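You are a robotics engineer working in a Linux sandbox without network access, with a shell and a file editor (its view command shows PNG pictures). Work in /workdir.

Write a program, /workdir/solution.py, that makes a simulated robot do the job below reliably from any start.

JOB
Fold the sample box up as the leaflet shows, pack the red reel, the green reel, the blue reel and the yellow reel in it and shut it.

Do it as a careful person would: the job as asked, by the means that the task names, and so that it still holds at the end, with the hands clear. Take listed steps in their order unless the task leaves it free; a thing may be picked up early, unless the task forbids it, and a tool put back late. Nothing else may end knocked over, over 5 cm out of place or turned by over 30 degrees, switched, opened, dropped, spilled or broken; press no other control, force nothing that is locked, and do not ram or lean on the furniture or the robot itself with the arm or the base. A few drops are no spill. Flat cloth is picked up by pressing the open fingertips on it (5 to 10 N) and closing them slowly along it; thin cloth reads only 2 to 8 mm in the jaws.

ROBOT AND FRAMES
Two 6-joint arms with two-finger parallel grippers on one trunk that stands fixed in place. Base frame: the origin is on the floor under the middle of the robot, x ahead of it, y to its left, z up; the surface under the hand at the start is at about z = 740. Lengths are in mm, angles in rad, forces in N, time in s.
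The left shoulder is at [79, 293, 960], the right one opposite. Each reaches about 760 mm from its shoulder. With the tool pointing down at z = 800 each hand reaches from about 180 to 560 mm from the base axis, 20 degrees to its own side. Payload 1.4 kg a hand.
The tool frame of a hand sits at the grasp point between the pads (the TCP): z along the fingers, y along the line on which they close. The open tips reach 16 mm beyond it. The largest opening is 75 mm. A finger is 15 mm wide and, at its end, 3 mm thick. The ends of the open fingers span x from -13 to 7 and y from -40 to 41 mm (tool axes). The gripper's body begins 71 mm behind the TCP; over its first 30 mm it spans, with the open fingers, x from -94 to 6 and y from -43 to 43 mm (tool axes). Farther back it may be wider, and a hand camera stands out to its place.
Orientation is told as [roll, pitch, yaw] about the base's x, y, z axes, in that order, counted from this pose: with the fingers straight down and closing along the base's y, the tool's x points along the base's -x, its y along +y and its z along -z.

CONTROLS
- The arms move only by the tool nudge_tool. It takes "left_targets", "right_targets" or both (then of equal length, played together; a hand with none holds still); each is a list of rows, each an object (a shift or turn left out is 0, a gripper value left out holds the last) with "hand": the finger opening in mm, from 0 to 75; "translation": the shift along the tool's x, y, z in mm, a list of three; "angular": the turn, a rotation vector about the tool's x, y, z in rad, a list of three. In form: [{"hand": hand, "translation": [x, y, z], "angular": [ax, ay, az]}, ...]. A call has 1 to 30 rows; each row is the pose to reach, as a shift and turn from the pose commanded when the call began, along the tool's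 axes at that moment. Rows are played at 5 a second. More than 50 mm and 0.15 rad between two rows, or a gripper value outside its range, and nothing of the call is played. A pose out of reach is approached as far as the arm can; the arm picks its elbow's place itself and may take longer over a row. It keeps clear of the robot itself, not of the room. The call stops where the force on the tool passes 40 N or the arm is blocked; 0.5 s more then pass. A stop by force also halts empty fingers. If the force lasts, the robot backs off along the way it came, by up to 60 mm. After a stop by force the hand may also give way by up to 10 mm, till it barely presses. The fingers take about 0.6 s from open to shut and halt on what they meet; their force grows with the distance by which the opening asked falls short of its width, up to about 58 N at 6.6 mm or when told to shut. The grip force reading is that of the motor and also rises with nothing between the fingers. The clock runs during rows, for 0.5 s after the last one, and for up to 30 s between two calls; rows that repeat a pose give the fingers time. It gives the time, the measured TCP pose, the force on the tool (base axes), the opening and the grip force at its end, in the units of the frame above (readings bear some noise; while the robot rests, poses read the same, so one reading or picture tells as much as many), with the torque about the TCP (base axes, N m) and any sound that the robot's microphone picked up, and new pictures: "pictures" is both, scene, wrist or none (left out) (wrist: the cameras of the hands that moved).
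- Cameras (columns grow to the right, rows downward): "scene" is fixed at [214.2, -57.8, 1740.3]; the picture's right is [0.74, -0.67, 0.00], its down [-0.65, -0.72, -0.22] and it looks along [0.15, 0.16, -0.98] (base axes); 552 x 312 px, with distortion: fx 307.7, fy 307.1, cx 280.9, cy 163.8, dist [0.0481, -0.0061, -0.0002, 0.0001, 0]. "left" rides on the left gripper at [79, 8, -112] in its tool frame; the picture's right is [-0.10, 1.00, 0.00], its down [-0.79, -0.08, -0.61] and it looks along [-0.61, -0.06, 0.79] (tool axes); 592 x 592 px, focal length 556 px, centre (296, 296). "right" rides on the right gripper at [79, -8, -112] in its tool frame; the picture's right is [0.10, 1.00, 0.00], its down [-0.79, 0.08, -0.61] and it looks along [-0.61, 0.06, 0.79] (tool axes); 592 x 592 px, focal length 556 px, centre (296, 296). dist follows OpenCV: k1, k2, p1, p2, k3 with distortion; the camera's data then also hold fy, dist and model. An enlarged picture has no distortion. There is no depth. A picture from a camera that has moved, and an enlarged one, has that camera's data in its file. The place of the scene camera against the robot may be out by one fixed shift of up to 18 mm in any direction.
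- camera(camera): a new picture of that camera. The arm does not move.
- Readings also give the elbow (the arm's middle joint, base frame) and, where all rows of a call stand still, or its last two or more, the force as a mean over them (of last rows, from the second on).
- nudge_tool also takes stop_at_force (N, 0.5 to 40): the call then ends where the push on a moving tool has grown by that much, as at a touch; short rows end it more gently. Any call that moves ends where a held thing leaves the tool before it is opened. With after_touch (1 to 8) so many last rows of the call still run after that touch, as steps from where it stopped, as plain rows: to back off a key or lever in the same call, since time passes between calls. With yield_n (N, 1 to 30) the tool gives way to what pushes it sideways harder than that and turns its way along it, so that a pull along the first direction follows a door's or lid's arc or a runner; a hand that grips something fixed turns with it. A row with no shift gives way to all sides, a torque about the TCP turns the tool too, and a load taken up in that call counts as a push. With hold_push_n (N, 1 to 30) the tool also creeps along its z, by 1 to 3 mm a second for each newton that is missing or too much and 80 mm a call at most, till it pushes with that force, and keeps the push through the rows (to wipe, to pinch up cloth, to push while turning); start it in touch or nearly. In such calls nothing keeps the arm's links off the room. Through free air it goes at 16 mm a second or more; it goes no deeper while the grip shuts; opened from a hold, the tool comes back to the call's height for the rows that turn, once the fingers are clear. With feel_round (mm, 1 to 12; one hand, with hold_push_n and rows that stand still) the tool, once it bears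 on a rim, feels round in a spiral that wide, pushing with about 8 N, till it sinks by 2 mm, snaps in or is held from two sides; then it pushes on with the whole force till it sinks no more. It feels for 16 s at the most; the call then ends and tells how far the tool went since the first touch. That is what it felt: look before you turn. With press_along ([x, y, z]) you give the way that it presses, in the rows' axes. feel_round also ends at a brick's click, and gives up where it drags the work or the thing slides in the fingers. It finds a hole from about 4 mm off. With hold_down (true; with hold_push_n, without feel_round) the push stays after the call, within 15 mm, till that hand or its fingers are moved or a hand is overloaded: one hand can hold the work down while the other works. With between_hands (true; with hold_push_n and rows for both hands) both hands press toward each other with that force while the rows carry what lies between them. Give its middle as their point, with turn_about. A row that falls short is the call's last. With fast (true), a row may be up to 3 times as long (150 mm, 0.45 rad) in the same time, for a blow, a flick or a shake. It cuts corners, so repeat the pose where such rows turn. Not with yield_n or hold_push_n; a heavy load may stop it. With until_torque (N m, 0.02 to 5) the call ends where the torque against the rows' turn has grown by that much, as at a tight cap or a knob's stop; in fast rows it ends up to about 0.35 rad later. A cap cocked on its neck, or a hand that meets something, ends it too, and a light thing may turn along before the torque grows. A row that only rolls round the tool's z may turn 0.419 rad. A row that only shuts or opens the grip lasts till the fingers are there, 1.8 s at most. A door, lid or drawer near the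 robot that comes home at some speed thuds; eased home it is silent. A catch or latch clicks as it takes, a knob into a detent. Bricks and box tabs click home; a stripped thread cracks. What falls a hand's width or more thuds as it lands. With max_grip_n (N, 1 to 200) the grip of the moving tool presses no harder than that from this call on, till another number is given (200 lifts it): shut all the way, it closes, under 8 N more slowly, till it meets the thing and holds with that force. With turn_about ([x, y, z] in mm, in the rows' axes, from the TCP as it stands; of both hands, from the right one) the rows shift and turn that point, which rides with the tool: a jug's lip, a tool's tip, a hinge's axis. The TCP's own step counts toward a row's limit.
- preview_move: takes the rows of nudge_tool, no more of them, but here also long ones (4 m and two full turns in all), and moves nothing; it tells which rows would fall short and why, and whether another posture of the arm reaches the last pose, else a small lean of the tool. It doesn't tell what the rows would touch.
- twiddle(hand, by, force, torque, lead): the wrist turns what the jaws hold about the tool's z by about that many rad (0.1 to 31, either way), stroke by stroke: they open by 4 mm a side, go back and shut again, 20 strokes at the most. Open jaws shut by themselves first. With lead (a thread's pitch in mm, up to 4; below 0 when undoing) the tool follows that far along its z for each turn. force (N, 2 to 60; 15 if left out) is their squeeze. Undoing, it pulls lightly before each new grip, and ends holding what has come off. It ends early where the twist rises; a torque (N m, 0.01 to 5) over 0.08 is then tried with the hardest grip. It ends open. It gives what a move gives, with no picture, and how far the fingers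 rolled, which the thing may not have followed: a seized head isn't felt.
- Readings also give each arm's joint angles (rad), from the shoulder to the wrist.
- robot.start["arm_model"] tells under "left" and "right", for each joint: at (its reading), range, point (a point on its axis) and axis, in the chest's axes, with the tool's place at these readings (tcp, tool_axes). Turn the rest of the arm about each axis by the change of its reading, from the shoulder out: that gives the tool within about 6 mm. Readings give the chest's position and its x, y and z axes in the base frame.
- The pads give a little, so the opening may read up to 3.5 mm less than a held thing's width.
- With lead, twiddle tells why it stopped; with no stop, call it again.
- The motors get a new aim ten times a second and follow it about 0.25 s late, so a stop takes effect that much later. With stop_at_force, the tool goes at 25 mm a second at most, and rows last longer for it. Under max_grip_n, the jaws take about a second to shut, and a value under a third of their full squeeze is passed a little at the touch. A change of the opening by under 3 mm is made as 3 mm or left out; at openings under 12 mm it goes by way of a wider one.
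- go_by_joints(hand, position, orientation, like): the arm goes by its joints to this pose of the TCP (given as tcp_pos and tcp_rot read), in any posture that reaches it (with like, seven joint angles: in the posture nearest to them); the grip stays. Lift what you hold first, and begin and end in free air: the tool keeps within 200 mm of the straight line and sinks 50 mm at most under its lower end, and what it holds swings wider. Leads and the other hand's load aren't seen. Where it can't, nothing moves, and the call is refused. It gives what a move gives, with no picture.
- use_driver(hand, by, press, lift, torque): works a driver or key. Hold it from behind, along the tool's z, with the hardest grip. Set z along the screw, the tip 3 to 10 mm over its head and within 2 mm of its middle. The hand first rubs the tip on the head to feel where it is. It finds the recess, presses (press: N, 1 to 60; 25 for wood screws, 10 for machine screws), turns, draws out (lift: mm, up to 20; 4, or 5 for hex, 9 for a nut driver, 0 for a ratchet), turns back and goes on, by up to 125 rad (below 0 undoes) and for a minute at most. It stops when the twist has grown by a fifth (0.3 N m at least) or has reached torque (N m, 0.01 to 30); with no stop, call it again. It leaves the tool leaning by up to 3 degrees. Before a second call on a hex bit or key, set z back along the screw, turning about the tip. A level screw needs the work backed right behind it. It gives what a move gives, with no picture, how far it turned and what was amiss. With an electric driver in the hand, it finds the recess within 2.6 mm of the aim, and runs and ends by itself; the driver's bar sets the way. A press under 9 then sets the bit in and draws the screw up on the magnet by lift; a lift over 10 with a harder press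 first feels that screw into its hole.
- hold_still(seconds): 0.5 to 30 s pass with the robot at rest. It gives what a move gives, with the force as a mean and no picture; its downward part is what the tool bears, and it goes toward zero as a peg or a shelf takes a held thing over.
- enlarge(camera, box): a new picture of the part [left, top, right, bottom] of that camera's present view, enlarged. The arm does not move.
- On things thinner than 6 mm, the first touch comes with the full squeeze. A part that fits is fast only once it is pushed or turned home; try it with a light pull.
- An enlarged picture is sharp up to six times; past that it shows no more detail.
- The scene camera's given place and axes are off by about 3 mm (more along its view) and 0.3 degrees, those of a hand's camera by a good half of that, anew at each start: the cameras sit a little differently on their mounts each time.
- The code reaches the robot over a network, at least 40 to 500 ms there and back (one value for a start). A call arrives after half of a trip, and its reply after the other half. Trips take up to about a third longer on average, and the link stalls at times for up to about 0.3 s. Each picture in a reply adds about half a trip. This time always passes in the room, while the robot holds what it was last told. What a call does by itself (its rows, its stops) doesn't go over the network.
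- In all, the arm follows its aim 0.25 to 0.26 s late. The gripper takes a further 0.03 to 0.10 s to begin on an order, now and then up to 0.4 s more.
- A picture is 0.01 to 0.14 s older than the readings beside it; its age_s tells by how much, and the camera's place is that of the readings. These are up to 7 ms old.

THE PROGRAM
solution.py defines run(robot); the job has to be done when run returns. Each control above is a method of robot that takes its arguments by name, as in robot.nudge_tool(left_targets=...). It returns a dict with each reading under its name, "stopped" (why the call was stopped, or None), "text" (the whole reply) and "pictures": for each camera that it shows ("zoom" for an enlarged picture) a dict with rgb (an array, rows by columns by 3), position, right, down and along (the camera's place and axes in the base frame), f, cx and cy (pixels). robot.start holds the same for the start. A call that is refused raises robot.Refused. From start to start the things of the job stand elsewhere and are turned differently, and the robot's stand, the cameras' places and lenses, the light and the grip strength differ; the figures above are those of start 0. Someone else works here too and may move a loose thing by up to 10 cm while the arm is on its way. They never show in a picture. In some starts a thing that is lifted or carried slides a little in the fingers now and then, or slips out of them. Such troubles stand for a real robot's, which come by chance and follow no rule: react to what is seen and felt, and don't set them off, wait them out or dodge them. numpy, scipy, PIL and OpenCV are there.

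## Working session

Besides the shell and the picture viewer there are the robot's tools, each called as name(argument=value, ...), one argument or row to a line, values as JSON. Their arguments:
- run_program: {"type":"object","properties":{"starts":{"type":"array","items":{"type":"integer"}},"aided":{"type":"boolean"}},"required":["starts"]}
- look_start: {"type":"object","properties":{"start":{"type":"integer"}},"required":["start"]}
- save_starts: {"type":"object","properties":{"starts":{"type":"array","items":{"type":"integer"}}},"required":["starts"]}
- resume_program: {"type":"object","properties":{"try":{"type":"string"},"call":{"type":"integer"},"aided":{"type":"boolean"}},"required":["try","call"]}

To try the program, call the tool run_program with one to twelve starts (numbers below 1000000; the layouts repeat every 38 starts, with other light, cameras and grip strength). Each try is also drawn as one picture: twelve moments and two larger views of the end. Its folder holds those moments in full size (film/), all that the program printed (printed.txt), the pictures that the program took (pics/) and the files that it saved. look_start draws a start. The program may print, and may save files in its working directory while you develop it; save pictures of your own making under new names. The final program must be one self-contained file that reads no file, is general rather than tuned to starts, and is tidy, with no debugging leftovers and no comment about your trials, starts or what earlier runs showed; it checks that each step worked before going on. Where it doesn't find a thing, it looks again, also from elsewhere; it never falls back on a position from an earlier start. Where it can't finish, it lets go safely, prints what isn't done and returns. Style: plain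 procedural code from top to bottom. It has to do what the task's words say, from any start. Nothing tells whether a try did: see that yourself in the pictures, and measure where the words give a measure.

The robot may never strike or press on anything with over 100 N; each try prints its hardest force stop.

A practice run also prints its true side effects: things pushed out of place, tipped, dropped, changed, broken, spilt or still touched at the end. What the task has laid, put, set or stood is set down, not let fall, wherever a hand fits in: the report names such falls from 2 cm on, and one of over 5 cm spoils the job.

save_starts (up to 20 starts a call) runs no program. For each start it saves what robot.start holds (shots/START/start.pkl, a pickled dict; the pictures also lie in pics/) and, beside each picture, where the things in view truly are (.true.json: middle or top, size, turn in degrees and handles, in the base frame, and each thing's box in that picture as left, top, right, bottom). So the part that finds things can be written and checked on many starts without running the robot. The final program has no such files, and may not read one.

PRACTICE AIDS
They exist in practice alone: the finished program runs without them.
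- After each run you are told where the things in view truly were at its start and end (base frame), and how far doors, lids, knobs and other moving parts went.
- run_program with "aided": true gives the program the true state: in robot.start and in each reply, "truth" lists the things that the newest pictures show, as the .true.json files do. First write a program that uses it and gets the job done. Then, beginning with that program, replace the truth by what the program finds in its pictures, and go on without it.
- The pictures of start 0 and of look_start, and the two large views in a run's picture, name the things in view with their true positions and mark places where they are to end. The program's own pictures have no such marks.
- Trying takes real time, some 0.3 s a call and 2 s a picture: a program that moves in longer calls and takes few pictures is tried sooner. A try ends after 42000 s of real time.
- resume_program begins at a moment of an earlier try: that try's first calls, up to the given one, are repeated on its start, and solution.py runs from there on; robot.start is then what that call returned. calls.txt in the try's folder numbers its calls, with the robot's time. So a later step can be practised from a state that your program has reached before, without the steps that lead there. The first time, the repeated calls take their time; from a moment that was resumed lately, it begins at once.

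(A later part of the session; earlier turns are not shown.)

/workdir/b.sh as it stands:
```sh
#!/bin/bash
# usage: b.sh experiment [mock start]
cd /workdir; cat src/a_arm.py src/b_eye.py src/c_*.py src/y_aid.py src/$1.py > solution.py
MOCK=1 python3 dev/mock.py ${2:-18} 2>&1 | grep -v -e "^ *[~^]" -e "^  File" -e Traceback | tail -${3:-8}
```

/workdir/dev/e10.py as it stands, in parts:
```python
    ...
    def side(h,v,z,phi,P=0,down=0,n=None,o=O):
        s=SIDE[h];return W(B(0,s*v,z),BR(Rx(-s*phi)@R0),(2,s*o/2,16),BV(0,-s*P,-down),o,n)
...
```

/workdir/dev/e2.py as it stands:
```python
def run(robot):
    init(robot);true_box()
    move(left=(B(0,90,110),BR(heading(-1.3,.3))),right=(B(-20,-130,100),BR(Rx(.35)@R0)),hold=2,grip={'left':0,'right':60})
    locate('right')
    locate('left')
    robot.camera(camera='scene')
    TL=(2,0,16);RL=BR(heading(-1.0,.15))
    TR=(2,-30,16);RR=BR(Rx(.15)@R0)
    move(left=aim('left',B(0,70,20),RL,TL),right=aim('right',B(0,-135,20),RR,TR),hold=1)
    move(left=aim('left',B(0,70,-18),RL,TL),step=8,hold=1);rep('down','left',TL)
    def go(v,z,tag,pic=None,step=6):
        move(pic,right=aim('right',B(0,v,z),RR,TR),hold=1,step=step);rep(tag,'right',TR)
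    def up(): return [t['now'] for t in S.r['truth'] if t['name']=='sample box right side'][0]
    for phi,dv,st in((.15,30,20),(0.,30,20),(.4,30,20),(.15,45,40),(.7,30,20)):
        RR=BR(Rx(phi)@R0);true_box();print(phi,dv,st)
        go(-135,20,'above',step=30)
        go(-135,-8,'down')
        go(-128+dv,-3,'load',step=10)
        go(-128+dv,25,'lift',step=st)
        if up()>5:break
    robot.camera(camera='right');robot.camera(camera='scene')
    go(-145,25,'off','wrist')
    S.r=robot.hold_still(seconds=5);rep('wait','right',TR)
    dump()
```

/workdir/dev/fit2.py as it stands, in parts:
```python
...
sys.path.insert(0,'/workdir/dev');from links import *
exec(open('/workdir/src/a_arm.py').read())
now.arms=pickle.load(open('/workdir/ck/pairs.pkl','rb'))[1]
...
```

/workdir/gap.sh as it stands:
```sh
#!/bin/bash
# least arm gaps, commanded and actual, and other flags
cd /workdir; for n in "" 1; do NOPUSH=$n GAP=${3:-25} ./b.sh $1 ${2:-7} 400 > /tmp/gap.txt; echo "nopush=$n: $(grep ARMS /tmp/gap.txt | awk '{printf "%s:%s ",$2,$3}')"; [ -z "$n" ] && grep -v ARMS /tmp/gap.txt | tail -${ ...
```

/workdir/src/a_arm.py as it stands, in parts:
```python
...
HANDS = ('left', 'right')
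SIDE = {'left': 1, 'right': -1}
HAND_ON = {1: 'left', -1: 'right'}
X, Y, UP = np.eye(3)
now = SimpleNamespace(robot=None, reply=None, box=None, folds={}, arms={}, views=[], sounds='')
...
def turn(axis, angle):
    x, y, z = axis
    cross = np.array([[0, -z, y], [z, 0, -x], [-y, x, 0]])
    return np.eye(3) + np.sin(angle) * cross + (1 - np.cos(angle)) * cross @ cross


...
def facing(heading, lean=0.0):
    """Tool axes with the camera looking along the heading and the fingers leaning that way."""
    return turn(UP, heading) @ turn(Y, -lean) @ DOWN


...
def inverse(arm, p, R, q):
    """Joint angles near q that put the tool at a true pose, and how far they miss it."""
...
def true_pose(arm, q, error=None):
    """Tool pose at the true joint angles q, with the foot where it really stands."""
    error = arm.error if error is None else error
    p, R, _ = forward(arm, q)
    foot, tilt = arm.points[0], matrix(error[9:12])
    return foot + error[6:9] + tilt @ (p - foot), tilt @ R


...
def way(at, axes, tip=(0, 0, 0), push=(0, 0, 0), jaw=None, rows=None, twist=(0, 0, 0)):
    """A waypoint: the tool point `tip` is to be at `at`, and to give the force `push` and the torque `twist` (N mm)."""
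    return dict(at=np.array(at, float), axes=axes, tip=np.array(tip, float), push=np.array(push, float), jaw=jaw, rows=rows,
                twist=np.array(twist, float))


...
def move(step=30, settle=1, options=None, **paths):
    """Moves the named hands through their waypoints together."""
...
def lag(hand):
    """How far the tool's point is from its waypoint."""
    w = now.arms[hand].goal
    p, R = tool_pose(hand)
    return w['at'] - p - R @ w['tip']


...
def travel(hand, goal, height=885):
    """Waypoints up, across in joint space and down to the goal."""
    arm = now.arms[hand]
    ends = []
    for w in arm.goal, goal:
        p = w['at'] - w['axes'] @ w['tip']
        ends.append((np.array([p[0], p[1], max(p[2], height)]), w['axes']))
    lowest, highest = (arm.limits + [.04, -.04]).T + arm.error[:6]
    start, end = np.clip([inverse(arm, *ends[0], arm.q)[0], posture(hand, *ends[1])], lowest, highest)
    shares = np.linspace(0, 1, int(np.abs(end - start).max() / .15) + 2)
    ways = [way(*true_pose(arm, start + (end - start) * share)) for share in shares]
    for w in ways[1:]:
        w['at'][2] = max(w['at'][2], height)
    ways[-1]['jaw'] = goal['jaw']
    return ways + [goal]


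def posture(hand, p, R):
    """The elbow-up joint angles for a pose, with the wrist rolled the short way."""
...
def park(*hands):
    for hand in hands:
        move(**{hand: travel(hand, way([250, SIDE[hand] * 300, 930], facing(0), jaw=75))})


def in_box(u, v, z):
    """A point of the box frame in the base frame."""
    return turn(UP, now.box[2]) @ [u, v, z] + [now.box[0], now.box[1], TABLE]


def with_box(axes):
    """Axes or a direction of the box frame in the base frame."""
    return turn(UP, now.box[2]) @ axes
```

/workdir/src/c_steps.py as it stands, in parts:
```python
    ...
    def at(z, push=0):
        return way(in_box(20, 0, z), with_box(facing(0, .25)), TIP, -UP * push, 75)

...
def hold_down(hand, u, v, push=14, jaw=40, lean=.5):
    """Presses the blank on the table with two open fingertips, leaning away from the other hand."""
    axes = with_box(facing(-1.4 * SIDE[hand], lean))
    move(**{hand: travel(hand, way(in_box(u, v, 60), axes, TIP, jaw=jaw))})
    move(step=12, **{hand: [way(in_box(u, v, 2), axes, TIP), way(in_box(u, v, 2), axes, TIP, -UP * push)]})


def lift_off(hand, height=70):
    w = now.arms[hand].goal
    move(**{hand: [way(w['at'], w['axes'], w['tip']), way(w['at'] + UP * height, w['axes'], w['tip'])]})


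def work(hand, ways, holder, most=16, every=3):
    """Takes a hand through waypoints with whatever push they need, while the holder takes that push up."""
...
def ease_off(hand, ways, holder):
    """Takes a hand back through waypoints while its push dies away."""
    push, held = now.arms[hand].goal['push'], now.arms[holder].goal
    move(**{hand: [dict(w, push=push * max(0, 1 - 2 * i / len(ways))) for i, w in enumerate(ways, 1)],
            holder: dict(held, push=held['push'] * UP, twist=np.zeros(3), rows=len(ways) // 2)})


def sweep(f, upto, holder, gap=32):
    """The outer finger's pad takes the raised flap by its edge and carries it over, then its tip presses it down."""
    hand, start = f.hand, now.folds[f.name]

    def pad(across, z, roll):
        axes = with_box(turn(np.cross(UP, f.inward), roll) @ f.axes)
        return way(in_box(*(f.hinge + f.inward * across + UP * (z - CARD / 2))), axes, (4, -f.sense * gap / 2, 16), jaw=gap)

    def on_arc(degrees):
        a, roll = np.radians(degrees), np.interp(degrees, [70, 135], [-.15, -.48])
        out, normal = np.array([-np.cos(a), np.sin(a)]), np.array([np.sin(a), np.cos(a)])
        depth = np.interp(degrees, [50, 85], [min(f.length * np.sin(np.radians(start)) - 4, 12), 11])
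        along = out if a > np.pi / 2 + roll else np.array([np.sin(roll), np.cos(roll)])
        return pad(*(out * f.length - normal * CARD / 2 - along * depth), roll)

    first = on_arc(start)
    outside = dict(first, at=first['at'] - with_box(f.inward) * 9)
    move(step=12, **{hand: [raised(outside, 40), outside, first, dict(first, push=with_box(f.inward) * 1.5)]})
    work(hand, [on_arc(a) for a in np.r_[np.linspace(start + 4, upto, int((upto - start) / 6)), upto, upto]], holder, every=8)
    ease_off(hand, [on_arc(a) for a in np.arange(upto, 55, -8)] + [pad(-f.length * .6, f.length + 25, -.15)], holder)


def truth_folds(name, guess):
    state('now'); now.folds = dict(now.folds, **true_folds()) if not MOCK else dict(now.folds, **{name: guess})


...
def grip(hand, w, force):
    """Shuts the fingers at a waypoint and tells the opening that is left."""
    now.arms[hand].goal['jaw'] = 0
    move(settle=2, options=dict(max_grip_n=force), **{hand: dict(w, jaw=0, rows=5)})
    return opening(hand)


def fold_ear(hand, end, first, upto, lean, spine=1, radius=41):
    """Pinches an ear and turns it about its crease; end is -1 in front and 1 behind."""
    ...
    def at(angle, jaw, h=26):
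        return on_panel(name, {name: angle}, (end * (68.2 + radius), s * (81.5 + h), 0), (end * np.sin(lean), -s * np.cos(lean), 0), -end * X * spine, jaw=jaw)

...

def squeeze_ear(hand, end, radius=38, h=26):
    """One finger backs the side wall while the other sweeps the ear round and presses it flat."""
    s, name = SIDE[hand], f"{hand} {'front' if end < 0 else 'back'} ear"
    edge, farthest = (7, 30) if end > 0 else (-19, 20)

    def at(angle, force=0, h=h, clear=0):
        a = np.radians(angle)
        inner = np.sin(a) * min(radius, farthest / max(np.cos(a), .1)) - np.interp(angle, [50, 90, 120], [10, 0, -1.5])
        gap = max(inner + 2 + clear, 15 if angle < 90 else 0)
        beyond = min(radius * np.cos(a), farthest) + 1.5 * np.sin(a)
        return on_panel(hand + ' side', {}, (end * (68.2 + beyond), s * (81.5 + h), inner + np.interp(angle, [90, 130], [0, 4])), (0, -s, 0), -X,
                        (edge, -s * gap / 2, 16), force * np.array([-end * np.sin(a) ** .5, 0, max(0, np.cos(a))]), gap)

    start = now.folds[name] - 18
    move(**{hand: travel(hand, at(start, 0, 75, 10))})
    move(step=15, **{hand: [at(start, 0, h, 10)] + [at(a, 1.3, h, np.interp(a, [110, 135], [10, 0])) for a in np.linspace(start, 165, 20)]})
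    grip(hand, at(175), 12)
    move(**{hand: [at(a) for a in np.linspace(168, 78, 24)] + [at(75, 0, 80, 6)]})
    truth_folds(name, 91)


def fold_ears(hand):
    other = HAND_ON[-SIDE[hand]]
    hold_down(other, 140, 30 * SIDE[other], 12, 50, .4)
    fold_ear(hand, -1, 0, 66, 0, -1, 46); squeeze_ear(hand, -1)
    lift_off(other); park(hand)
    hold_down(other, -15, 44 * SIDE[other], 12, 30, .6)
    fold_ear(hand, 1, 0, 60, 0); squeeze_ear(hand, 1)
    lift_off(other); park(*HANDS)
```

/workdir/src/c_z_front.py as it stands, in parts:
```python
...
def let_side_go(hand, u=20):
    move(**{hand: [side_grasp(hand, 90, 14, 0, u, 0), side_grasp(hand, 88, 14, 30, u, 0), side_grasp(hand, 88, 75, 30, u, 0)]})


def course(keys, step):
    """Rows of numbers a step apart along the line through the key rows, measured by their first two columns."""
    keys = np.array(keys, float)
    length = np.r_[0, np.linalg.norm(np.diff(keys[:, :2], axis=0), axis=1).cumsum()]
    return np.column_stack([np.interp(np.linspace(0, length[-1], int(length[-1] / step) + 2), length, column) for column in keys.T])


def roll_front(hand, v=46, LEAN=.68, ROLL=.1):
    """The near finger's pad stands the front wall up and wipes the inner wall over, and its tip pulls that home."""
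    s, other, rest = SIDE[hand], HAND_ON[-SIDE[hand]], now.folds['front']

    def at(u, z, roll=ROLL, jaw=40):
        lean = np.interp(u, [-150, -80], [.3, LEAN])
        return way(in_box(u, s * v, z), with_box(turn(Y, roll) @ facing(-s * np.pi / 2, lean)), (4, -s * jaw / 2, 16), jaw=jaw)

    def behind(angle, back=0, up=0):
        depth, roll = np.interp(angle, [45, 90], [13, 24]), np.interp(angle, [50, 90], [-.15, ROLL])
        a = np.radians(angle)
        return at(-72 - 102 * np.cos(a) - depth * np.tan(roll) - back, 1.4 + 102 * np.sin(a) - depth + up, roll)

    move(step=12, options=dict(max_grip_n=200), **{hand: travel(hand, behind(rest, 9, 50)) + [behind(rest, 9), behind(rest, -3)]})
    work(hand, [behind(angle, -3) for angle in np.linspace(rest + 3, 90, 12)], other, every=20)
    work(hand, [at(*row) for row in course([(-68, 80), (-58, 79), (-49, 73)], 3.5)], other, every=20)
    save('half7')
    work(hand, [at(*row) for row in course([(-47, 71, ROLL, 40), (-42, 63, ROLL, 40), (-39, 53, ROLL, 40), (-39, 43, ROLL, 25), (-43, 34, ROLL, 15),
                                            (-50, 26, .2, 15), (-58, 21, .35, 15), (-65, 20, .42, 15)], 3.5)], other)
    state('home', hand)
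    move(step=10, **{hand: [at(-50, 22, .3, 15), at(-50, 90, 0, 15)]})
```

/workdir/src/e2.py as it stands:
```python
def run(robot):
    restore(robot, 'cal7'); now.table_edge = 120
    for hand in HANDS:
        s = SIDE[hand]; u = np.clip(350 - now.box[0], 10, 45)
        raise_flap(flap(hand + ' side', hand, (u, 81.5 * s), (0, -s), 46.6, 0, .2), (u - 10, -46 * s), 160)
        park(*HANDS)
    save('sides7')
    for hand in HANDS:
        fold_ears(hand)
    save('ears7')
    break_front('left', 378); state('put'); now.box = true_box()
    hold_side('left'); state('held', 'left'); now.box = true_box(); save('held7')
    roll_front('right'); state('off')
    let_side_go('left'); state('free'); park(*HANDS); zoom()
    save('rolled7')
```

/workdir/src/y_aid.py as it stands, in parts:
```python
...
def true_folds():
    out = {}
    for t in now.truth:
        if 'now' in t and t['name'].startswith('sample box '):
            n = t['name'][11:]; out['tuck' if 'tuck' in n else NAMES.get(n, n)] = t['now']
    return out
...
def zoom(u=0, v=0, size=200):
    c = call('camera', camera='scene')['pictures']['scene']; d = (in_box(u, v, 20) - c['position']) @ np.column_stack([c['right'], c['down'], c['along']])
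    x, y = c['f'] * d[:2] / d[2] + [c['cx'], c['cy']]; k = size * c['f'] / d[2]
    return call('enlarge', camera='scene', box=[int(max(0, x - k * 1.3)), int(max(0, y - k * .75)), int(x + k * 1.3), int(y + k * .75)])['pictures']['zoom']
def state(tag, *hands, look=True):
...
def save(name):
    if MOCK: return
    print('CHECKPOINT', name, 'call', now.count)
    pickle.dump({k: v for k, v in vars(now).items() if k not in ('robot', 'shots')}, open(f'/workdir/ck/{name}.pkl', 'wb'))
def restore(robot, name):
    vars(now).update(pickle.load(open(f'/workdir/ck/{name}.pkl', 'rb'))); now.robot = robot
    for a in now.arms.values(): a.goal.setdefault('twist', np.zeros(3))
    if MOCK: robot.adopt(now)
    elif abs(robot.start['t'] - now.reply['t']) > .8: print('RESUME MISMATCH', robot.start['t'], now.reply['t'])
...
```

```bash
cd /workdir; python3 - <<'EOF'
s=open('/workdir/src/a_arm.py').read()
a=s.index('    lowest, highest');b=s.index("    ways[-1]['jaw'] = goal")
s=s[:a]+'''    lowest, highest = (arm.limits + [.04, -.04]).T + arm.error[:6]
    start, end = inverse(arm, *ends[0], arm.q)[0], posture(hand, *ends[1])
    ways = []
    for q in np.linspace(start, end, int(np.abs(end - start).max() / .15) + 2):
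        p, R = true_pose(arm, q)
        q = inverse(arm, np.maximum(p, [-np.inf, -np.inf, height]), R, q)[0]
        ways.append(way(*true_pose(arm, np.clip(q, lowest, highest))))
'''+s[b:]
open('/workdir/src/a_arm.py','w').write(s)
s=open('/workdir/src/c_steps.py').read()
s=s.replace("def squeeze_ear(hand, end, radius","def squeeze_ear(hand, end, upto=172, radius")
s=s.replace("""np.linspace(start, 165, 20)]})
    grip(hand, at(175), 12)
    move(**{hand: [at(a) for a in np.linspace(168, 78, 24)] + [at(75, 0, 80, 6)]})
    truth_folds(name, 91)""","""np.linspace(start, min(upto, 165), 20)]})
    if upto > 165:
        grip(hand, at(175), 12)
    state('squeezed', hand)
    rest = .59 * upto - 7
    move(**{hand: [at(a) for a in np.linspace(upto - 4, rest - 16, 24)] + [at(rest - 19, 0, 80, 6)]})
    truth_folds(name, rest)""")
s=s[:s.index("def fold_ears")]+'''def fold_ears(hand, front=172):
    other = HAND_ON[-SIDE[hand]]
    hold_down(other, -5, 52 * SIDE[other], 12)
    fold_ear(hand, -1, 0, 66, 0, -1, 46); squeeze_ear(hand, -1, front)
    fold_ear(hand, 1, 0, 60, 0); squeeze_ear(hand, 1)
    lift_off(other); park(*HANDS)
'''
s=s.replace("upto, upto]], holder, every=8)","upto, upto]], holder, 8, every=80)")
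s=s.replace("now.folds = dict(now.folds, **true_folds()) if","now.folds = {**now.folds, name: guess, **true_folds()} if")
open('/workdir/src/c_steps.py','w').write(s)
s=open('/workdir/src/e2.py').read()
s=s.replace("-46 * s), 160)","-48 * s), 138)").replace("fold_ears(hand)","fold_ears(hand, 172 if hand == 'left' else 128)")
open('/workdir/src/e2.py','w').write(s)
EOF
for B in 345,50,0 345,-50,0; do B=$B ./gap.sh e7 7 6; done; ./gap.sh e2 7 12;  ./b.sh e2 7
```

```text
nopush=: 
   room right 34 0.029 [444. -23. 889.] [0.56 1.09 0.51 1.51 1.49 0.51]
   room right 39 0.028 [454. -19. 883.] [0.58 1.13 0.42 1.51 1.5  0.14]
mock ok 46 calls
nopush=1: 5:-4 6:4 28:-3 29:1 33:6 37:6 38:6 
nopush=: 
   room left 5 0.033 [258.  -9. 770.] [0.89 0.5  2.02 0.61 1.54 2.03]
   room left 6 0.033 [258.  -9. 770.] [0.89 0.5  2.02 0.61 1.54 2.03]
   room left 11 0.029 [447.  21. 889.] [0.56 1.09 0.52 1.51 1.54 0.54]
   room left 15 0.039 [448.  14. 822.] [0.61 1.26 0.39 1.5  1.54 0.05]
   room left 16 0.029 [456.  18. 883.] [0.58 1.12 0.43 1.51 1.54 0.17]
mock ok 46 calls
nopush=1: 5:-4 6:3 28:-3 29:2 33:6 
nopush=: 
mock ok 174 calls
nopush=1: 106:10 107:10 
mock ok 174 calls
```

resume_program(
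  try="043_start7",
  call=37,
  aided=true,
)

```text
start 7: the program ran to its end; ended at 520 s after 215 calls; force stops 0; side effects: none; picture: runs/065_start7/film.png
truly, at the start (base frame, mm): sample box middle [306.0, -21.0, 741.0], turned -90.0 degrees; reel middle [336.0, 304.0, 754.0], turned 93.0 degrees; sample box inside top [307.0, -21.0, 743.0], turned -90.0 degrees; reel middle [246.0, 299.0, 754.0], turned 93.0 degrees; reel middle [303.0, -382.0, 754.0], turned -19.0 degrees; reel middle [332.0, -297.0, 754.0], turned -19.0 degrees; sample box left side middle [305.0, 85.0, 741.0], turned to -0.0 degrees (shut 90.0, open 0.0); sample box right back ear middle [401.0, -126.0, 741.0], turned to 0.0 degrees (shut 90.0, open 0.0); sample box right side middle [306.0, -126.0, 741.0], turned to -0.0 degrees (shut 90.0, open 0.0); sample box left back ear middle [400.0, 85.0, 741.0], turned to 0.0 degrees (shut 90.0, open 0.0); sample box left front ear middle [207.0, 84.0, 741.0], turned to -0.0 degrees (shut 90.0, open 0.0); sample box back wall middle [401.0, -20.0, 741.0], turned to -0.0 degrees (shut 90.0, open 0.0); sample box right lid wing middle [495.0, -115.0, 741.0], turned to 0.0 degrees (shut 90.0, open 0.0); sample box right front ear middle [209.0, -127.0, 741.0], turned to -0.0 degrees (shut 90.0, open 0.0); sample box front wall middle [210.0, -21.0, 741.0], turned to -0.0 degrees (shut 90.0, open 0.0); second sample tray middle [318.0, -340.0, 746.0], turned -19.0 degrees
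truly, at the end (base frame, mm): sample box middle [381.0, -18.0, 742.0], turned -89.0 degrees; reel middle [336.0, 304.0, 754.0], turned 93.0 degrees; sample box inside top [383.0, -18.0, 743.0], turned -89.0 degrees; reel middle [246.0, 299.0, 754.0], turned 93.0 degrees; reel middle [303.0, -382.0, 754.0], turned -19.0 degrees; reel middle [332.0, -297.0, 754.0], turned -19.0 degrees; first sample tray middle [291.0, 301.0, 746.0], turned 93.0 degrees; second sample tray middle [318.0, -340.0, 746.0], turned -19.0 degrees; sample box right front ear middle [307.0, -79.0, 772.0], turned to 76.7 degrees (shut 90.0, open 0.0); sample box right side middle [382.0, -106.0, 765.0], turned to 76.0 degrees (shut 90.0, open 0.0); sample box inner wall middle [301.0, -19.0, 798.0], turned to 52.9 degrees (shut 90.0, open 0.0); sample box left front ear middle [313.0, 40.0, 772.0], turned to 89.6 degrees (shut 90.0, open 0.0); sample box wall top middle [280.0, -19.0, 783.0], turned to 43.7 degrees (shut 90.0, open 0.0); sample box left side middle [381.0, 69.0, 765.0], turned to 76.6 degrees (shut 90.0, open 0.0); sample box front wall middle [295.0, -19.0, 760.0], turned to 51.7 degrees (shut 90.0, open 0.0); sample box right back ear middle [448.0, -79.0, 771.0], turned to 95.0 degrees (shut 90.0, open 0.0)
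truly, parts that move: sample box left side turns from 90 (shut) to 0 (open) degrees: -0 at the start, -0 to 133.8 on the way, 76.6 at the end; sample box right back ear turns from 90 (shut) to 0 (open) degrees: 0 at the start, 0 to 172 on the way, 95 at the end; sample box right side turns from 90 (shut) to 0 (open) degrees: -0 at the start, -0 to 134.1 on the way, 76 at the end; sample box left back ear turns from 90 (shut) to 0 (open) degrees: 0 at the start, -0.2 to 172 on the way, 95.3 at the end; sample box left front ear turns from 90 (shut) to 0 (open) degrees: -0 at the start, -0.5 to 172 on the way, 89.6 at the end; sample box back wall turns from 90 (shut) to 0 (open) degrees: -0 at the start, -1 to 0.3 on the way, -0 at the end; sample box right lid wing turns from 90 (shut) to 0 (open) degrees: 0 at the start, 0 to 0.1 on the way, 0 at the end; sample box right front ear turns from 90 (shut) to 0 (open) degrees: -0 at the start, -0 to 77.2 on the way, 76.7 at the end
306,-21,742 y0 t0 rs=21 
  . match right 105 106
  . box [305.6 -24.1] 0.2
w [ 40. -56.  26.] [ 0.1  0.9 -1.1] #114 r e[0,4,1] F[-1,-1,3] o33.1 g0 | 306,-21,741 y0 t0 rs=134 
now #117 | 306,-21,742 y0 t0 rs=76 
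CHECKPOINT sides7 call 119
  . left front ear 66
now #127 | 306,-21,741 y0 t0 lfe=31 
squeezed #131 l e[0,-2,6] F[0,1,7] o7.2 g26 | 306,-21,741 y0 t0 lfe=172 ls=86 
now #133 | 306,-21,741 y0 t0 lfe=95 ls=76 
  . left back ear 60
now #139 | 306,-21,741 y0 t0 lbe=28 
squeezed #143 l e[-1,2,-2] F[4,-3,0] o8.0 g28 | 306,-21,741 y0 t0 lbe=172 ls=78 
now #145 | 306,-21,741 y0 t0 lbe=95 ls=76 
  . right front ear 66
now #156 | 307,-21,741 y0 t0  
squeezed #159 r e[-1,3,1] F[-4,-2,3] o35.7 g0 | 307,-21,741 y0 t0 rs=88 
now #161 | 307,-21,741 y0 t0 rs=76 
  . right back ear 60
now #167 | 307,-21,741 y0 t0 rbe=29 rfe=59 
squeezed #171 r e[-1,-1,-2] F[3,2,-1] o8.0 g27 | 307,-21,741 y0 t0 rbe=172 
now #173 | 307,-21,741 y0 t0 rbe=95 
CHECKPOINT ears7 call 176
grip #180 l e[-2,1,-4] F[-1,0,2] o1.9 g57 | 307,-21,741 y1 t0  
tip #183 l e[-4,4,-6] F[1,-3,2] o2.3 g57 | 392,-17,808 y-1 t66 front=65 ls=85 rfe=77 rs=65 
now #186 | 381,-22,742 y0 t0 front=31 ls=77 rfe=59 
put #187 | 381,-22,742 y0 t0  
held #192 l e[-2,-1,2] F[-2,2,17] o1.9 g57 | 381,-18,741 y0 t0 ls=92 
CHECKPOINT held7 call 192
w [-71. -46.  79.] [ 1.2 -0.5 -0.4] #207 r e[0,1,2] F[-6,0,0] o40.3 g1 | 381,-19,741 y1 t0 front=84 inner=6 
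w [-49. -46.  73.] [ 3.   0.1 -3.3] #215 r e[-3,0,2] F[-2,1,4] o40.3 g2 | 381,-19,741 y1 t0 front=91 inner=13 top=19 
CHECKPOINT half7 call 215
w [-43. -46.  65.] [ 3.3  0.5 -4.3] #219 r e[2,0,0] F[-6,-2,5] o40.3 g1 | 381,-19,741 y1 t0 rs=69 top=45 
w [-40. -46.  56.] [ 2.7  0.7 -4.7] #223 r e[3,0,3] F[-4,-1,6] o40.3 g2 | 381,-19,741 y1 t0 rs=77 top=60 
w [-39. -46.  46.] [ 2.2  1.8 -7.2] #227 r e[5,2,2] F[0,-3,11] o29.6 g1 | 381,-19,741 y1 t0 inner=27 rs=87 top=68 
w [-42. -46.  37.] [ 0.8  0.9 -6.1] #231 r e[14,2,-2] F[2,0,5] o17.9 g0 | 381,-19,741 y1 t0 inner=48 top=71 
w [-48. -46.  29.] [-3.  -0.7 -2.1] #235 r e[11,1,2] F[1,0,3] o14.8 g0 | 381,-19,741 y1 t0 front=89 inner=58 top=73 
w [-55. -46.  23.] [-5.1 -1.4 -0.4] #239 r e[8,1,-2] F[2,3,0] o14.4 g0 | 381,-19,741 y0 t0 inner=80 top=78 
w [-65. -46.  20.] [-7.1 -1.8  0.9] #243 r e[10,2,-1] F[4,3,-1] o14.4 g0 | 381,-19,741 y0 t0 top=74 
home #244 r e[10,2,-1] F[4,3,-1] o14.4 g0 | 381,-19,741 y0 t0  
off #246 | 381,-19,741 y0 t0 inner=53 rs=76 top=44 
free #248 | 381,-18,742 y1 t0 ls=77 
CHECKPOINT rolled7 call 252
```

```bash
cd /workdir; python3 - <<'EOF'
s=open('/workdir/src/c_z_front.py').read()
a=s.index("    state('home', hand)")
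s=s[:a]+'''    work(hand, [at(-68, 20, .42, 15)] * 8, other, 18, every=1)
'''+s[a:]
s=s.replace("def roll_front(hand, v=46,","def roll_front(hand, skip=False, v=46,")
a=s.index("    move(step=12, options=dict(max_grip_n=200), **{hand: travel(hand, behind");b=s.index("    work(hand, [at(*row) for row in course([(-47, 71")
s=s[:a]+"    if not skip:\n"+''.join('    '+l+'\n' for l in s[a:b].splitlines())+s[b:]
open('/workdir/src/c_z_front.py','w').write(s)
EOF
cat > src/e5.py <<'EOF'
def run(robot):
    restore(robot, 'half7')
    roll_front('right', True); state('off')
    let_side_go('left'); state('free'); park(*HANDS); zoom()
    save('rolled7')
EOF
./b.sh e5 7
```

```text
mock ok 35 calls
```

resume_program(
  try="065_start7",
  call=215,
  aided=true,
)

```text
start 7: the program ran to its end; ended at 533 s after 53 calls; force stops 0; side effects: none; picture: runs/066_start7/film.png
truly, at the start (base frame, mm): sample box middle [306.0, -21.0, 741.0], turned -90.0 degrees; reel middle [336.0, 304.0, 754.0], turned 93.0 degrees; sample box inside top [307.0, -21.0, 743.0], turned -90.0 degrees; reel middle [246.0, 299.0, 754.0], turned 93.0 degrees; reel middle [303.0, -382.0, 754.0], turned -19.0 degrees; reel middle [332.0, -297.0, 754.0], turned -19.0 degrees; sample box left side middle [305.0, 85.0, 741.0], turned to -0.0 degrees (shut 90.0, open 0.0); sample box right back ear middle [401.0, -126.0, 741.0], turned to 0.0 degrees (shut 90.0, open 0.0); sample box right side middle [306.0, -126.0, 741.0], turned to -0.0 degrees (shut 90.0, open 0.0); sample box left back ear middle [400.0, 85.0, 741.0], turned to 0.0 degrees (shut 90.0, open 0.0); sample box left front ear middle [207.0, 84.0, 741.0], turned to -0.0 degrees (shut 90.0, open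 0.0); sample box back wall middle [401.0, -20.0, 741.0], turned to -0.0 degrees (shut 90.0, open 0.0); sample box right lid wing middle [495.0, -115.0, 741.0], turned to 0.0 degrees (shut 90.0, open 0.0); sample box right front ear middle [209.0, -127.0, 741.0], turned to -0.0 degrees (shut 90.0, open 0.0); sample box front wall middle [210.0, -21.0, 741.0], turned to -0.0 degrees (shut 90.0, open 0.0); second sample tray middle [318.0, -340.0, 746.0], turned -19.0 degrees
truly, at the end (base frame, mm): sample box middle [389.0, -13.0, 742.0], turned -88.0 degrees; reel middle [336.0, 304.0, 754.0], turned 93.0 degrees; sample box inside top [391.0, -13.0, 743.0], turned -88.0 degrees; reel middle [246.0, 299.0, 754.0], turned 93.0 degrees; reel middle [303.0, -382.0, 754.0], turned -19.0 degrees; reel middle [332.0, -297.0, 754.0], turned -19.0 degrees; first sample tray middle [291.0, 301.0, 746.0], turned 93.0 degrees; second sample tray middle [318.0, -340.0, 746.0], turned -19.0 degrees; sample box right front ear middle [317.0, -73.0, 770.0], turned to 79.0 degrees (shut 90.0, open 0.0); sample box right side middle [392.0, -99.0, 765.0], turned to 79.3 degrees (shut 90.0, open 0.0); sample box left front ear middle [319.0, 44.0, 772.0], turned to 89.6 degrees (shut 90.0, open 0.0); sample box left side middle [387.0, 74.0, 765.0], turned to 76.6 degrees (shut 90.0, open 0.0); sample box inner wall middle [310.0, -15.0, 795.0], turned to 64.0 degrees (shut 90.0, open 0.0); sample box wall top middle [288.0, -16.0, 783.0], turned to 42.2 degrees (shut 90.0, open 0.0); sample box front wall middle [303.0, -16.0, 760.0], turned to 51.6 degrees (shut 90.0, open 0.0); sample box right back ear middle [457.0, -71.0, 770.0], turned to 94.9 degrees (shut 90.0, open 0.0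)
truly, parts that move: sample box left side turns from 90 (shut) to 0 (open) degrees: -0 at the start, -0 to 133.8 on the way, 76.6 at the end; sample box right back ear turns from 90 (shut) to 0 (open) degrees: 0 at the start, 0 to 172 on the way, 94.9 at the end; sample box right side turns from 90 (shut) to 0 (open) degrees: -0 at the start, -0 to 134.1 on the way, 79.3 at the end; sample box left back ear turns from 90 (shut) to 0 (open) degrees: 0 at the start, -0.2 to 172 on the way, 95.2 at the end; sample box left front ear turns from 90 (shut) to 0 (open) degrees: -0 at the start, -0.5 to 172 on the way, 89.6 at the end; sample box back wall turns from 90 (shut) to 0 (open) degrees: -0 at the start, -1 to 0.3 on the way, 0 at the end; sample box right lid wing turns from 90 (shut) to 0 (open) degrees: 0 at the start, 0 to 0 on the way, 0 at the end; sample box right front ear turns from 90 (shut) to 0 (open) degrees: -0 at the start, -1.2 to 117.3 on the way, 79 at the end
w [-43. -46.  65.] [ 3.2  0.4 -4.1] #219 r e[2,0,0] F[-7,-2,5] o40.3 g2 | 381,-19,741 y1 t0 rfe=108 rs=69 top=45 
w [-40. -46.  56.] [ 2.8  0.7 -4.7] #223 r e[2,1,2] F[-3,-1,6] o40.3 g2 | 381,-19,741 y1 t0 rfe=116 rs=76 top=61 
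w [-39. -46.  46.] [ 2.3  1.4 -6.6] #227 r e[5,1,2] F[-1,-3,9] o29.6 g1 | 381,-19,741 y1 t0 inner=27 rfe=114 rs=87 top=68 
w [-42. -46.  37.] [ 0.8  0.4 -5.3] #231 r e[13,1,-2] F[3,0,5] o17.9 g0 | 381,-19,741 y1 t0 inner=48 rfe=93 top=71 
w [-48. -46.  29.] [-2.7 -0.7 -1.9] #235 r e[14,2,2] F[3,0,3] o14.8 g0 | 381,-19,741 y0 t0 front=89 inner=55 top=73 
w [-55. -46.  23.] [-5.2 -1.2 -0.6] #239 r e[6,1,-3] F[2,2,0] o14.4 g0 | 381,-19,741 y0 t0 inner=86 lfe=90 rfe=89 top=76 
w [-65. -46.  20.] [-6.7 -2.2  2. ] #243 r e[11,0,-1] F[4,2,-1] o14.4 g0 | 381,-19,741 y0 t0 inner=98 top=74 
w [-68. -46.  20.] [-7.6 -2.   2.2] #245 r e[12,2,-1] F[12,1,-2] o14.1 g0 | 379,-18,741 y-1 t0  
w [-68. -46.  20.] [-8.6 -2.1  2.4] #247 r e[11,2,-2] F[13,3,-4] o14.1 g0 | 379,-17,741 y-1 t0 inner=102 top=72 
w [-68. -46.  20.] [-9.5 -2.3  2.9] #249 r e[10,3,-1] F[12,2,-4] o14.1 g0 | 379,-17,742 y-1 t0 inner=104 
w [-68. -46.  20.] [-10.3  -2.6   3.3] #251 r e[7,2,-2] F[12,4,-4] o14.1 g0 | 378,-17,742 y-2 t0 inner=108 top=70 
w [-68. -46.  20.] [-10.8  -3.1   4. ] #253 r e[6,2,-2] F[13,4,-5] o14.1 g0 | 378,-17,742 y-2 t0 inner=110 
w [-68. -46.  20.] [-11.2  -3.6   4.7] #255 r e[6,2,-1] F[14,4,-5] o14.1 g0 | 378,-17,742 y-2 t0  
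w [-68. -46.  20.] [-11.6  -4.    5.2] #257 r e[5,3,-1] F[12,5,-6] o14.1 g0 | 378,-17,742 y-2 t0  
w [-68. -46.  20.] [-12.   -4.5   5.7] #259 r e[5,3,-1] F[14,5,-6] o13.7 g0 | 377,-17,742 y-2 t0 top=68 
home #260 r e[5,3,-1] F[14,5,-6] o13.7 g0 | 377,-17,742 y-2 t0  
off #262 | 389,-14,741 y2 t0 front=52 inner=64 rfe=79 rs=79 top=42 
free #264 | 389,-13,742 y2 t0 ls=77 
CHECKPOINT rolled7 call 268
```

```bash
cd /workdir; python3 - <<'EOF'
s=open('/workdir/src/c_z_front.py').read()
s=s[:s.index('def roll_front')]+'''def at_front(hand, finger, u, z, roll=0, jaw=0):
    """The far (1) or near (-1) fingertip of a hand that works on the front wall from its side."""
    s, lean = SIDE[hand], np.interp(u, [-150, -80], [.3, .68])
    return way(in_box(u, s * 46, z), with_box(turn(Y, roll) @ facing(-s * np.pi / 2, lean)), (4, finger * s * jaw / 2, 16), jaw=jaw)


def stand_front(hand):
    """The near finger's pad takes the front wall by its far edge and stands it up."""
    other, rest = HAND_ON[-SIDE[hand]], now.folds['front']

    def behind(angle, back=0, up=0):
        depth, roll, a = np.interp(angle, [45, 90], [13, 20]), np.interp(angle, [50, 90], [-.15, .1]), np.radians(angle)
        return at_front(hand, -1, -69 - 102 * np.cos(a) - depth * np.tan(roll) - back, 1.4 + 102 * np.sin(a) - depth + up, roll, 40)

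    move(step=12, options=dict(max_grip_n=200), **{hand: travel(hand, behind(rest, 12, 50)) + [behind(rest, 12), behind(rest)]})
    work(hand, [behind(angle) for angle in np.linspace(rest + 3, 96, 13)], other, 6, every=20)
    ease_off(hand, [behind(angle) for angle in np.linspace(92, 40, 12)] + [behind(40, 5, 50)], other)
    truth_folds('front', 50)


def roll_front(hand):
    """The back of the far finger wipes the inner wall over, its tip turns that down, and the jaws press it home."""
    other, rest = HAND_ON[-SIDE[hand]], now.folds['front']

    def behind(angle, back=0, up=0):
        depth, roll, a = np.interp(angle, [45, 90], [20, 24]), np.interp(angle, [55, 90], [-.2, 0]), np.radians(angle)
        return at_front(hand, 1, -73 - 102 * np.cos(a) - depth * np.tan(.42 + roll) - back, 1.4 + 102 * np.sin(a) - depth + up, roll)

    def through(keys):
        return [at_front(hand, 1, *row) for row in course(keys, 3.5)]

    move(step=12, **{hand: [behind(rest, 12, 50), behind(rest, 12), behind(rest)]})
    work(hand, [behind(angle) for angle in np.linspace(rest + 3, 90, 9)], other, 6, every=20)
    work(hand, through([(-80, 80, 0, 0), (-61, 79, 0, 0), (-52, 73, 0, 0), (-45, 63, 0, 0), (-42, 53, 0, 55), (-41, 43, 0, 55)]), other, every=6)
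    work(hand, through([(-42, 40, 0, 50), (-45, 34, 0, 40), (-52, 28, 0, 27), (-60, 26, 0, 16)]), other)
    save('half7')
    lock_front(hand)


def lock_front(hand):
    other = HAND_ON[-SIDE[hand]]
    now.arms[hand].goal['jaw'] = 0
    move(settle=2, options=dict(max_grip_n=10), **{hand: dict(at_front(hand, 0, -68, 26), rows=5), other: dict(now.arms[other].goal, push=-UP * 16, twist=np.zeros(3))})
    state('pinched', hand)
    for push in 8, 16, 22, 28:
        move(**{hand: dict(at_front(hand, 0, -68, 24), push=-UP * push, rows=3)}); state('down %d' % push, hand)
    move(**{hand: [dict(at_front(hand, 0, -68, 26 - lag(hand)[2]), rows=4)]}); state('eased', hand)
    move(step=10, **{hand: [at_front(hand, 0, -68, 24, 0, 30), at_front(hand, 0, -68, 90, 0, 30)]})
'''
open('/workdir/src/c_z_front.py','w').write(s)
EOF
cat > src/e5.py <<'EOF'
def run(robot):
    restore(robot, 'held7')
    stand_front('right'); roll_front('right'); state('off')
    let_side_go('left'); state('free'); park(*HANDS); zoom()
    save('rolled7')
EOF
./gap.sh e5 7; ./b.sh e5 7
```

```text
nopush=: 
mock ok 65 calls
nopush=1: 
mock ok 65 calls
```

resume_program(
  try="065_start7",
  call=192,
  aided=true,
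)

```text
start 7: the program ran to its end; ended at 547 s after 83 calls; force stops 0; side effects: none; picture: runs/067_start7/film.png
truly, at the start (base frame, mm): sample box middle [306.0, -21.0, 741.0], turned -90.0 degrees; reel middle [336.0, 304.0, 754.0], turned 93.0 degrees; sample box inside top [307.0, -21.0, 743.0], turned -90.0 degrees; reel middle [246.0, 299.0, 754.0], turned 93.0 degrees; reel middle [303.0, -382.0, 754.0], turned -19.0 degrees; reel middle [332.0, -297.0, 754.0], turned -19.0 degrees; sample box left side middle [305.0, 85.0, 741.0], turned to -0.0 degrees (shut 90.0, open 0.0); sample box right back ear middle [401.0, -126.0, 741.0], turned to 0.0 degrees (shut 90.0, open 0.0); sample box right side middle [306.0, -126.0, 741.0], turned to -0.0 degrees (shut 90.0, open 0.0); sample box left back ear middle [400.0, 85.0, 741.0], turned to 0.0 degrees (shut 90.0, open 0.0); sample box left front ear middle [207.0, 84.0, 741.0], turned to -0.0 degrees (shut 90.0, open 0.0); sample box back wall middle [401.0, -20.0, 741.0], turned to -0.0 degrees (shut 90.0, open 0.0); sample box right lid wing middle [495.0, -115.0, 741.0], turned to 0.0 degrees (shut 90.0, open 0.0); sample box right front ear middle [209.0, -127.0, 741.0], turned to -0.0 degrees (shut 90.0, open 0.0); sample box front wall middle [210.0, -21.0, 741.0], turned to -0.0 degrees (shut 90.0, open 0.0); second sample tray middle [318.0, -340.0, 746.0], turned -19.0 degrees
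truly, at the end (base frame, mm): sample box middle [395.0, -19.0, 742.0], turned -88.0 degrees; reel middle [336.0, 304.0, 754.0], turned 93.0 degrees; sample box inside top [397.0, -19.0, 743.0], turned -88.0 degrees; reel middle [246.0, 299.0, 754.0], turned 93.0 degrees; reel middle [303.0, -382.0, 754.0], turned -19.0 degrees; reel middle [332.0, -297.0, 754.0], turned -19.0 degrees; first sample tray middle [291.0, 301.0, 746.0], turned 93.0 degrees; second sample tray middle [318.0, -340.0, 746.0], turned -19.0 degrees; sample box right front ear middle [320.0, -86.0, 774.0], turned to 71.6 degrees (shut 90.0, open 0.0); sample box right side middle [398.0, -109.0, 764.0], turned to 69.4 degrees (shut 90.0, open 0.0); sample box inner wall middle [283.0, -23.0, 807.0], turned to 1.4 degrees (shut 90.0, open 0.0); sample box wall top middle [292.0, -23.0, 782.0], turned to 18.8 degrees (shut 90.0, open 0.0); sample box left front ear middle [326.0, 37.0, 772.0], turned to 93.4 degrees (shut 90.0, open 0.0); sample box left side middle [392.0, 68.0, 765.0], turned to 76.5 degrees (shut 90.0, open 0.0); sample box front wall middle [308.0, -22.0, 760.0], turned to 50.7 degrees (shut 90.0, open 0.0); sample box right back ear middle [463.0, -82.0, 773.0], turned to 94.9 degrees (shut 90.0, open 0.0)
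truly, parts that move: sample box left side turns from 90 (shut) to 0 (open) degrees: -0 at the start, -0 to 133.8 on the way, 76.5 at the end; sample box right back ear turns from 90 (shut) to 0 (open) degrees: 0 at the start, 0 to 172 on the way, 94.9 at the end; sample box right side turns from 90 (shut) to 0 (open) degrees: -0 at the start, -0 to 134.1 on the way, 69.4 at the end; sample box left back ear turns from 90 (shut) to 0 (open) degrees: 0 at the start, -0.2 to 172 on the way, 95.3 at the end; sample box left front ear turns from 90 (shut) to 0 (open) degrees: -0 at the start, -0.5 to 172 on the way, 93.4 at the end; sample box back wall turns from 90 (shut) to 0 (open) degrees: -0 at the start, -1 to 0.3 on the way, 0 at the end; sample box right lid wing turns from 90 (shut) to 0 (open) degrees: 0 at the start, 0 to 0 on the way, 0 at the end; sample box right front ear turns from 90 (shut) to 0 (open) degrees: -0 at the start, -1.2 to 114.5 on the way, 71.6 at the end
w [-60. -46.  83.] [ 1.3 -0.2 -0.9] #208 r e[-1,0,1] F[-5,0,1] o40.3 g1 | 381,-19,741 y1 t0 front=90 inner=6 rfe=92 top=7 
now #210 | 381,-19,741 y0 t0 front=45 inner=1 rfe=64 top=1 
w [-84. -46.  79.] [ 0.9  0.1 -0.4] #221 r e[1,1,2] F[-5,-1,2] o0.0 g44 | 381,-19,741 y0 t0 front=82 inner=4 rfe=86 top=5 
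w [-80. -46.  80.] [ 0.9  0.3 -0.9] #223 r e[3,1,1] F[-2,0,2] o0.0 g44 | 381,-19,741 y0 t0 front=85 
w [-59. -46.  78.] [ 0.9 -0.3 -1. ] #230 r e[-5,-2,-4] F[-5,-1,0] o0.0 g43 | 381,-19,741 y0 t0 front=91 inner=7 rfe=93 top=8 
w [-45. -46.  63.] [ 5.   1.5 -3.7] #237 r e[21,12,10] F[-6,-1,3] o0.0 g44 | 382,-19,741 y1 t0 inner=12 rfe=110 rs=71 top=49 
w [-41. -46.  43.] [0.4 0.5 0.5] #244 r e[-3,-2,-5] F[-4,-2,1] o53.2 g0 | 382,-19,741 y1 t0 front=59 inner=2 rfe=78 rs=72 top=24 
w [-44. -46.  37.] [ 0.2 -0.   1.9] #247 r e[-2,1,1] F[-4,-2,2] o45.2 g1 | 382,-19,741 y1 t0 front=65 rfe=80 
w [-50. -46.  29.] [ 1.5  0.2 -0.2] #251 r e[-2,2,1] F[-1,1,4] o29.6 g1 | 382,-19,741 y1 t0 front=74 rfe=83 rs=70 
w [-60. -46.  26.] [ 1.8 -0.3 -0.4] #255 r e[1,0,0] F[0,0,3] o16.3 g1 | 382,-19,741 y1 t0 front=83 rfe=87 top=22 
CHECKPOINT half7 call 255
pinched #257 r e[1,2,0] F[1,0,2] o6.1 g13 | 381,-19,742 y0 t0 front=89 inner=-1 rfe=89 top=4 
down 8 #259 r e[3,3,3] F[0,0,12] o6.1 g13 | 381,-19,741 y0 t0  
down 16 #261 r e[3,3,3] F[-2,-1,20] o6.1 g14 | 381,-19,741 y0 t0  
down 22 #263 r e[0,2,-1] F[0,1,23] o6.1 g10 | 381,-19,741 y0 t0  
down 28 #265 r e[0,2,-2] F[2,2,28] o6.1 g10 | 381,-19,741 y0 t0  
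eased #267 r e[0,2,-1] F[1,-2,4] o6.1 g10 | 381,-19,741 y0 t0  
off #269 | 381,-19,741 y0 t0 front=69 inner=1 rfe=81 top=20 
free #271 | 395,-19,742 y2 t0 front=61 ls=76 rfe=77 
CHECKPOINT rolled7 call 275
```

```bash
cd /workdir; python3 - <<'EOF'
s=open('/workdir/src/c_z_front.py').read()
s=s[:s.index('def stand_front')]+'''def roll_front(hand):
    """The near finger's pad stands the front wall up and wipes the inner wall over, and its tip pulls that home."""
    other, rest = HAND_ON[-SIDE[hand]], now.folds['front']

    def behind(angle, back=0, up=0):
        depth, roll, a = np.interp(angle, [45, 90], [13, 24]), np.interp(angle, [50, 90], [-.15, .1]), np.radians(angle)
        return at_front(hand, -1, -69 - 102 * np.cos(a) - depth * np.tan(roll) - back, 1.4 + 102 * np.sin(a) - depth + up, roll, 40)

    def through(keys):
        return [at_front(hand, -1, *row) for row in course(keys, 3.5)]

    move(step=12, options=dict(max_grip_n=200), **{hand: travel(hand, behind(rest, 12, 50)) + [behind(rest, 12), behind(rest)]})
    work(hand, [behind(angle) for angle in np.linspace(rest + 3, 90, 12)], other, 6, every=20)
    work(hand, through([(-68, 80, .1, 40), (-58, 79, .1, 40), (-49, 73, .1, 40), (-43, 63, .1, 40), (-41, 53, .1, 40), (-42, 43, .1, 25),
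                        (-46, 35, .1, 15), (-52, 30, .2, 15), (-59, 28, .35, 15), (-62, 28, .42, 15)]), other, every=4)
    save('half7')
    lock_front(hand)


def lock_front(hand):
    other = HAND_ON[-SIDE[hand]]
    held = now.arms[other].goal
    for F in 8, 11, 14, 17, 20:
        w = at_front(hand, -1, -61, 26, .42, 15); push = with_box([-F, 0, -.7 * F + 3]); level = push * [1, 1, 0] * .9
        move(**{hand: dict(w, push=push, rows=3), other: dict(held, push=-UP * 18 - level, twist=-np.cross(w['at'] - held['at'], level) * UP, rows=3)}); state('F %d' % F, hand)
    ease_off(hand, [at_front(hand, -1, -61 + i, 20, .42, 15) for i in range(12)] + [at_front(hand, -1, -45, 90, 0, 15)], other)
'''
open('/workdir/src/c_z_front.py','w').write(s)
EOF
cat > src/e5.py <<'EOF'
def run(robot):
    restore(robot, 'held7')
    roll_front('right'); state('off')
    let_side_go('left'); state('free'); park(*HANDS); zoom()
    save('rolled7')
EOF
./gap.sh e5 7; ./b.sh e5 7; grep -c sound runs/067_start7/calls.txt; head -c 600 runs/067_start7/calls.txt
```

```text
nopush=: 
mock ok 49 calls
nopush=1: 21:25 22:25 34:25 35:21 36:18 37:16 38:15 39:15 40:15 41:15 42:15 43:15 
mock ok 49 calls
0
1 0.8 s go_by_joints
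2 1.7 s go_by_joints
3 4.9 s nudge_tool
4 8.2 s nudge_tool
5 8.4 s camera
6 12.6 s nudge_tool
7 12.7 s camera
8 19.1 s nudge_tool
9 19.3 s camera
10 22.5 s nudge_tool
11 22.7 s camera
12 29.5 s nudge_tool
13 29.7 s camera
14 34.5 s nudge_tool
15 34.7 s camera
16 39.5 s nudge_tool
17 39.6 s camera
18 46.9 s nudge_tool
19 50.7 s nudge_tool
20 50.9 s camera
21 57.0 s nudge_tool
22 60.7 s nudge_tool
23 60.9 s camera
24 67.7 s nudge_tool
25 67.9 s camera
26 71.5 s nudge_tool
27 71.6 s camera
28 79.0 s nudge_tool
29 79.2 s camera
30 84.2 s nudge_tool
31 84.3 s camera
32 89.3 s n
```

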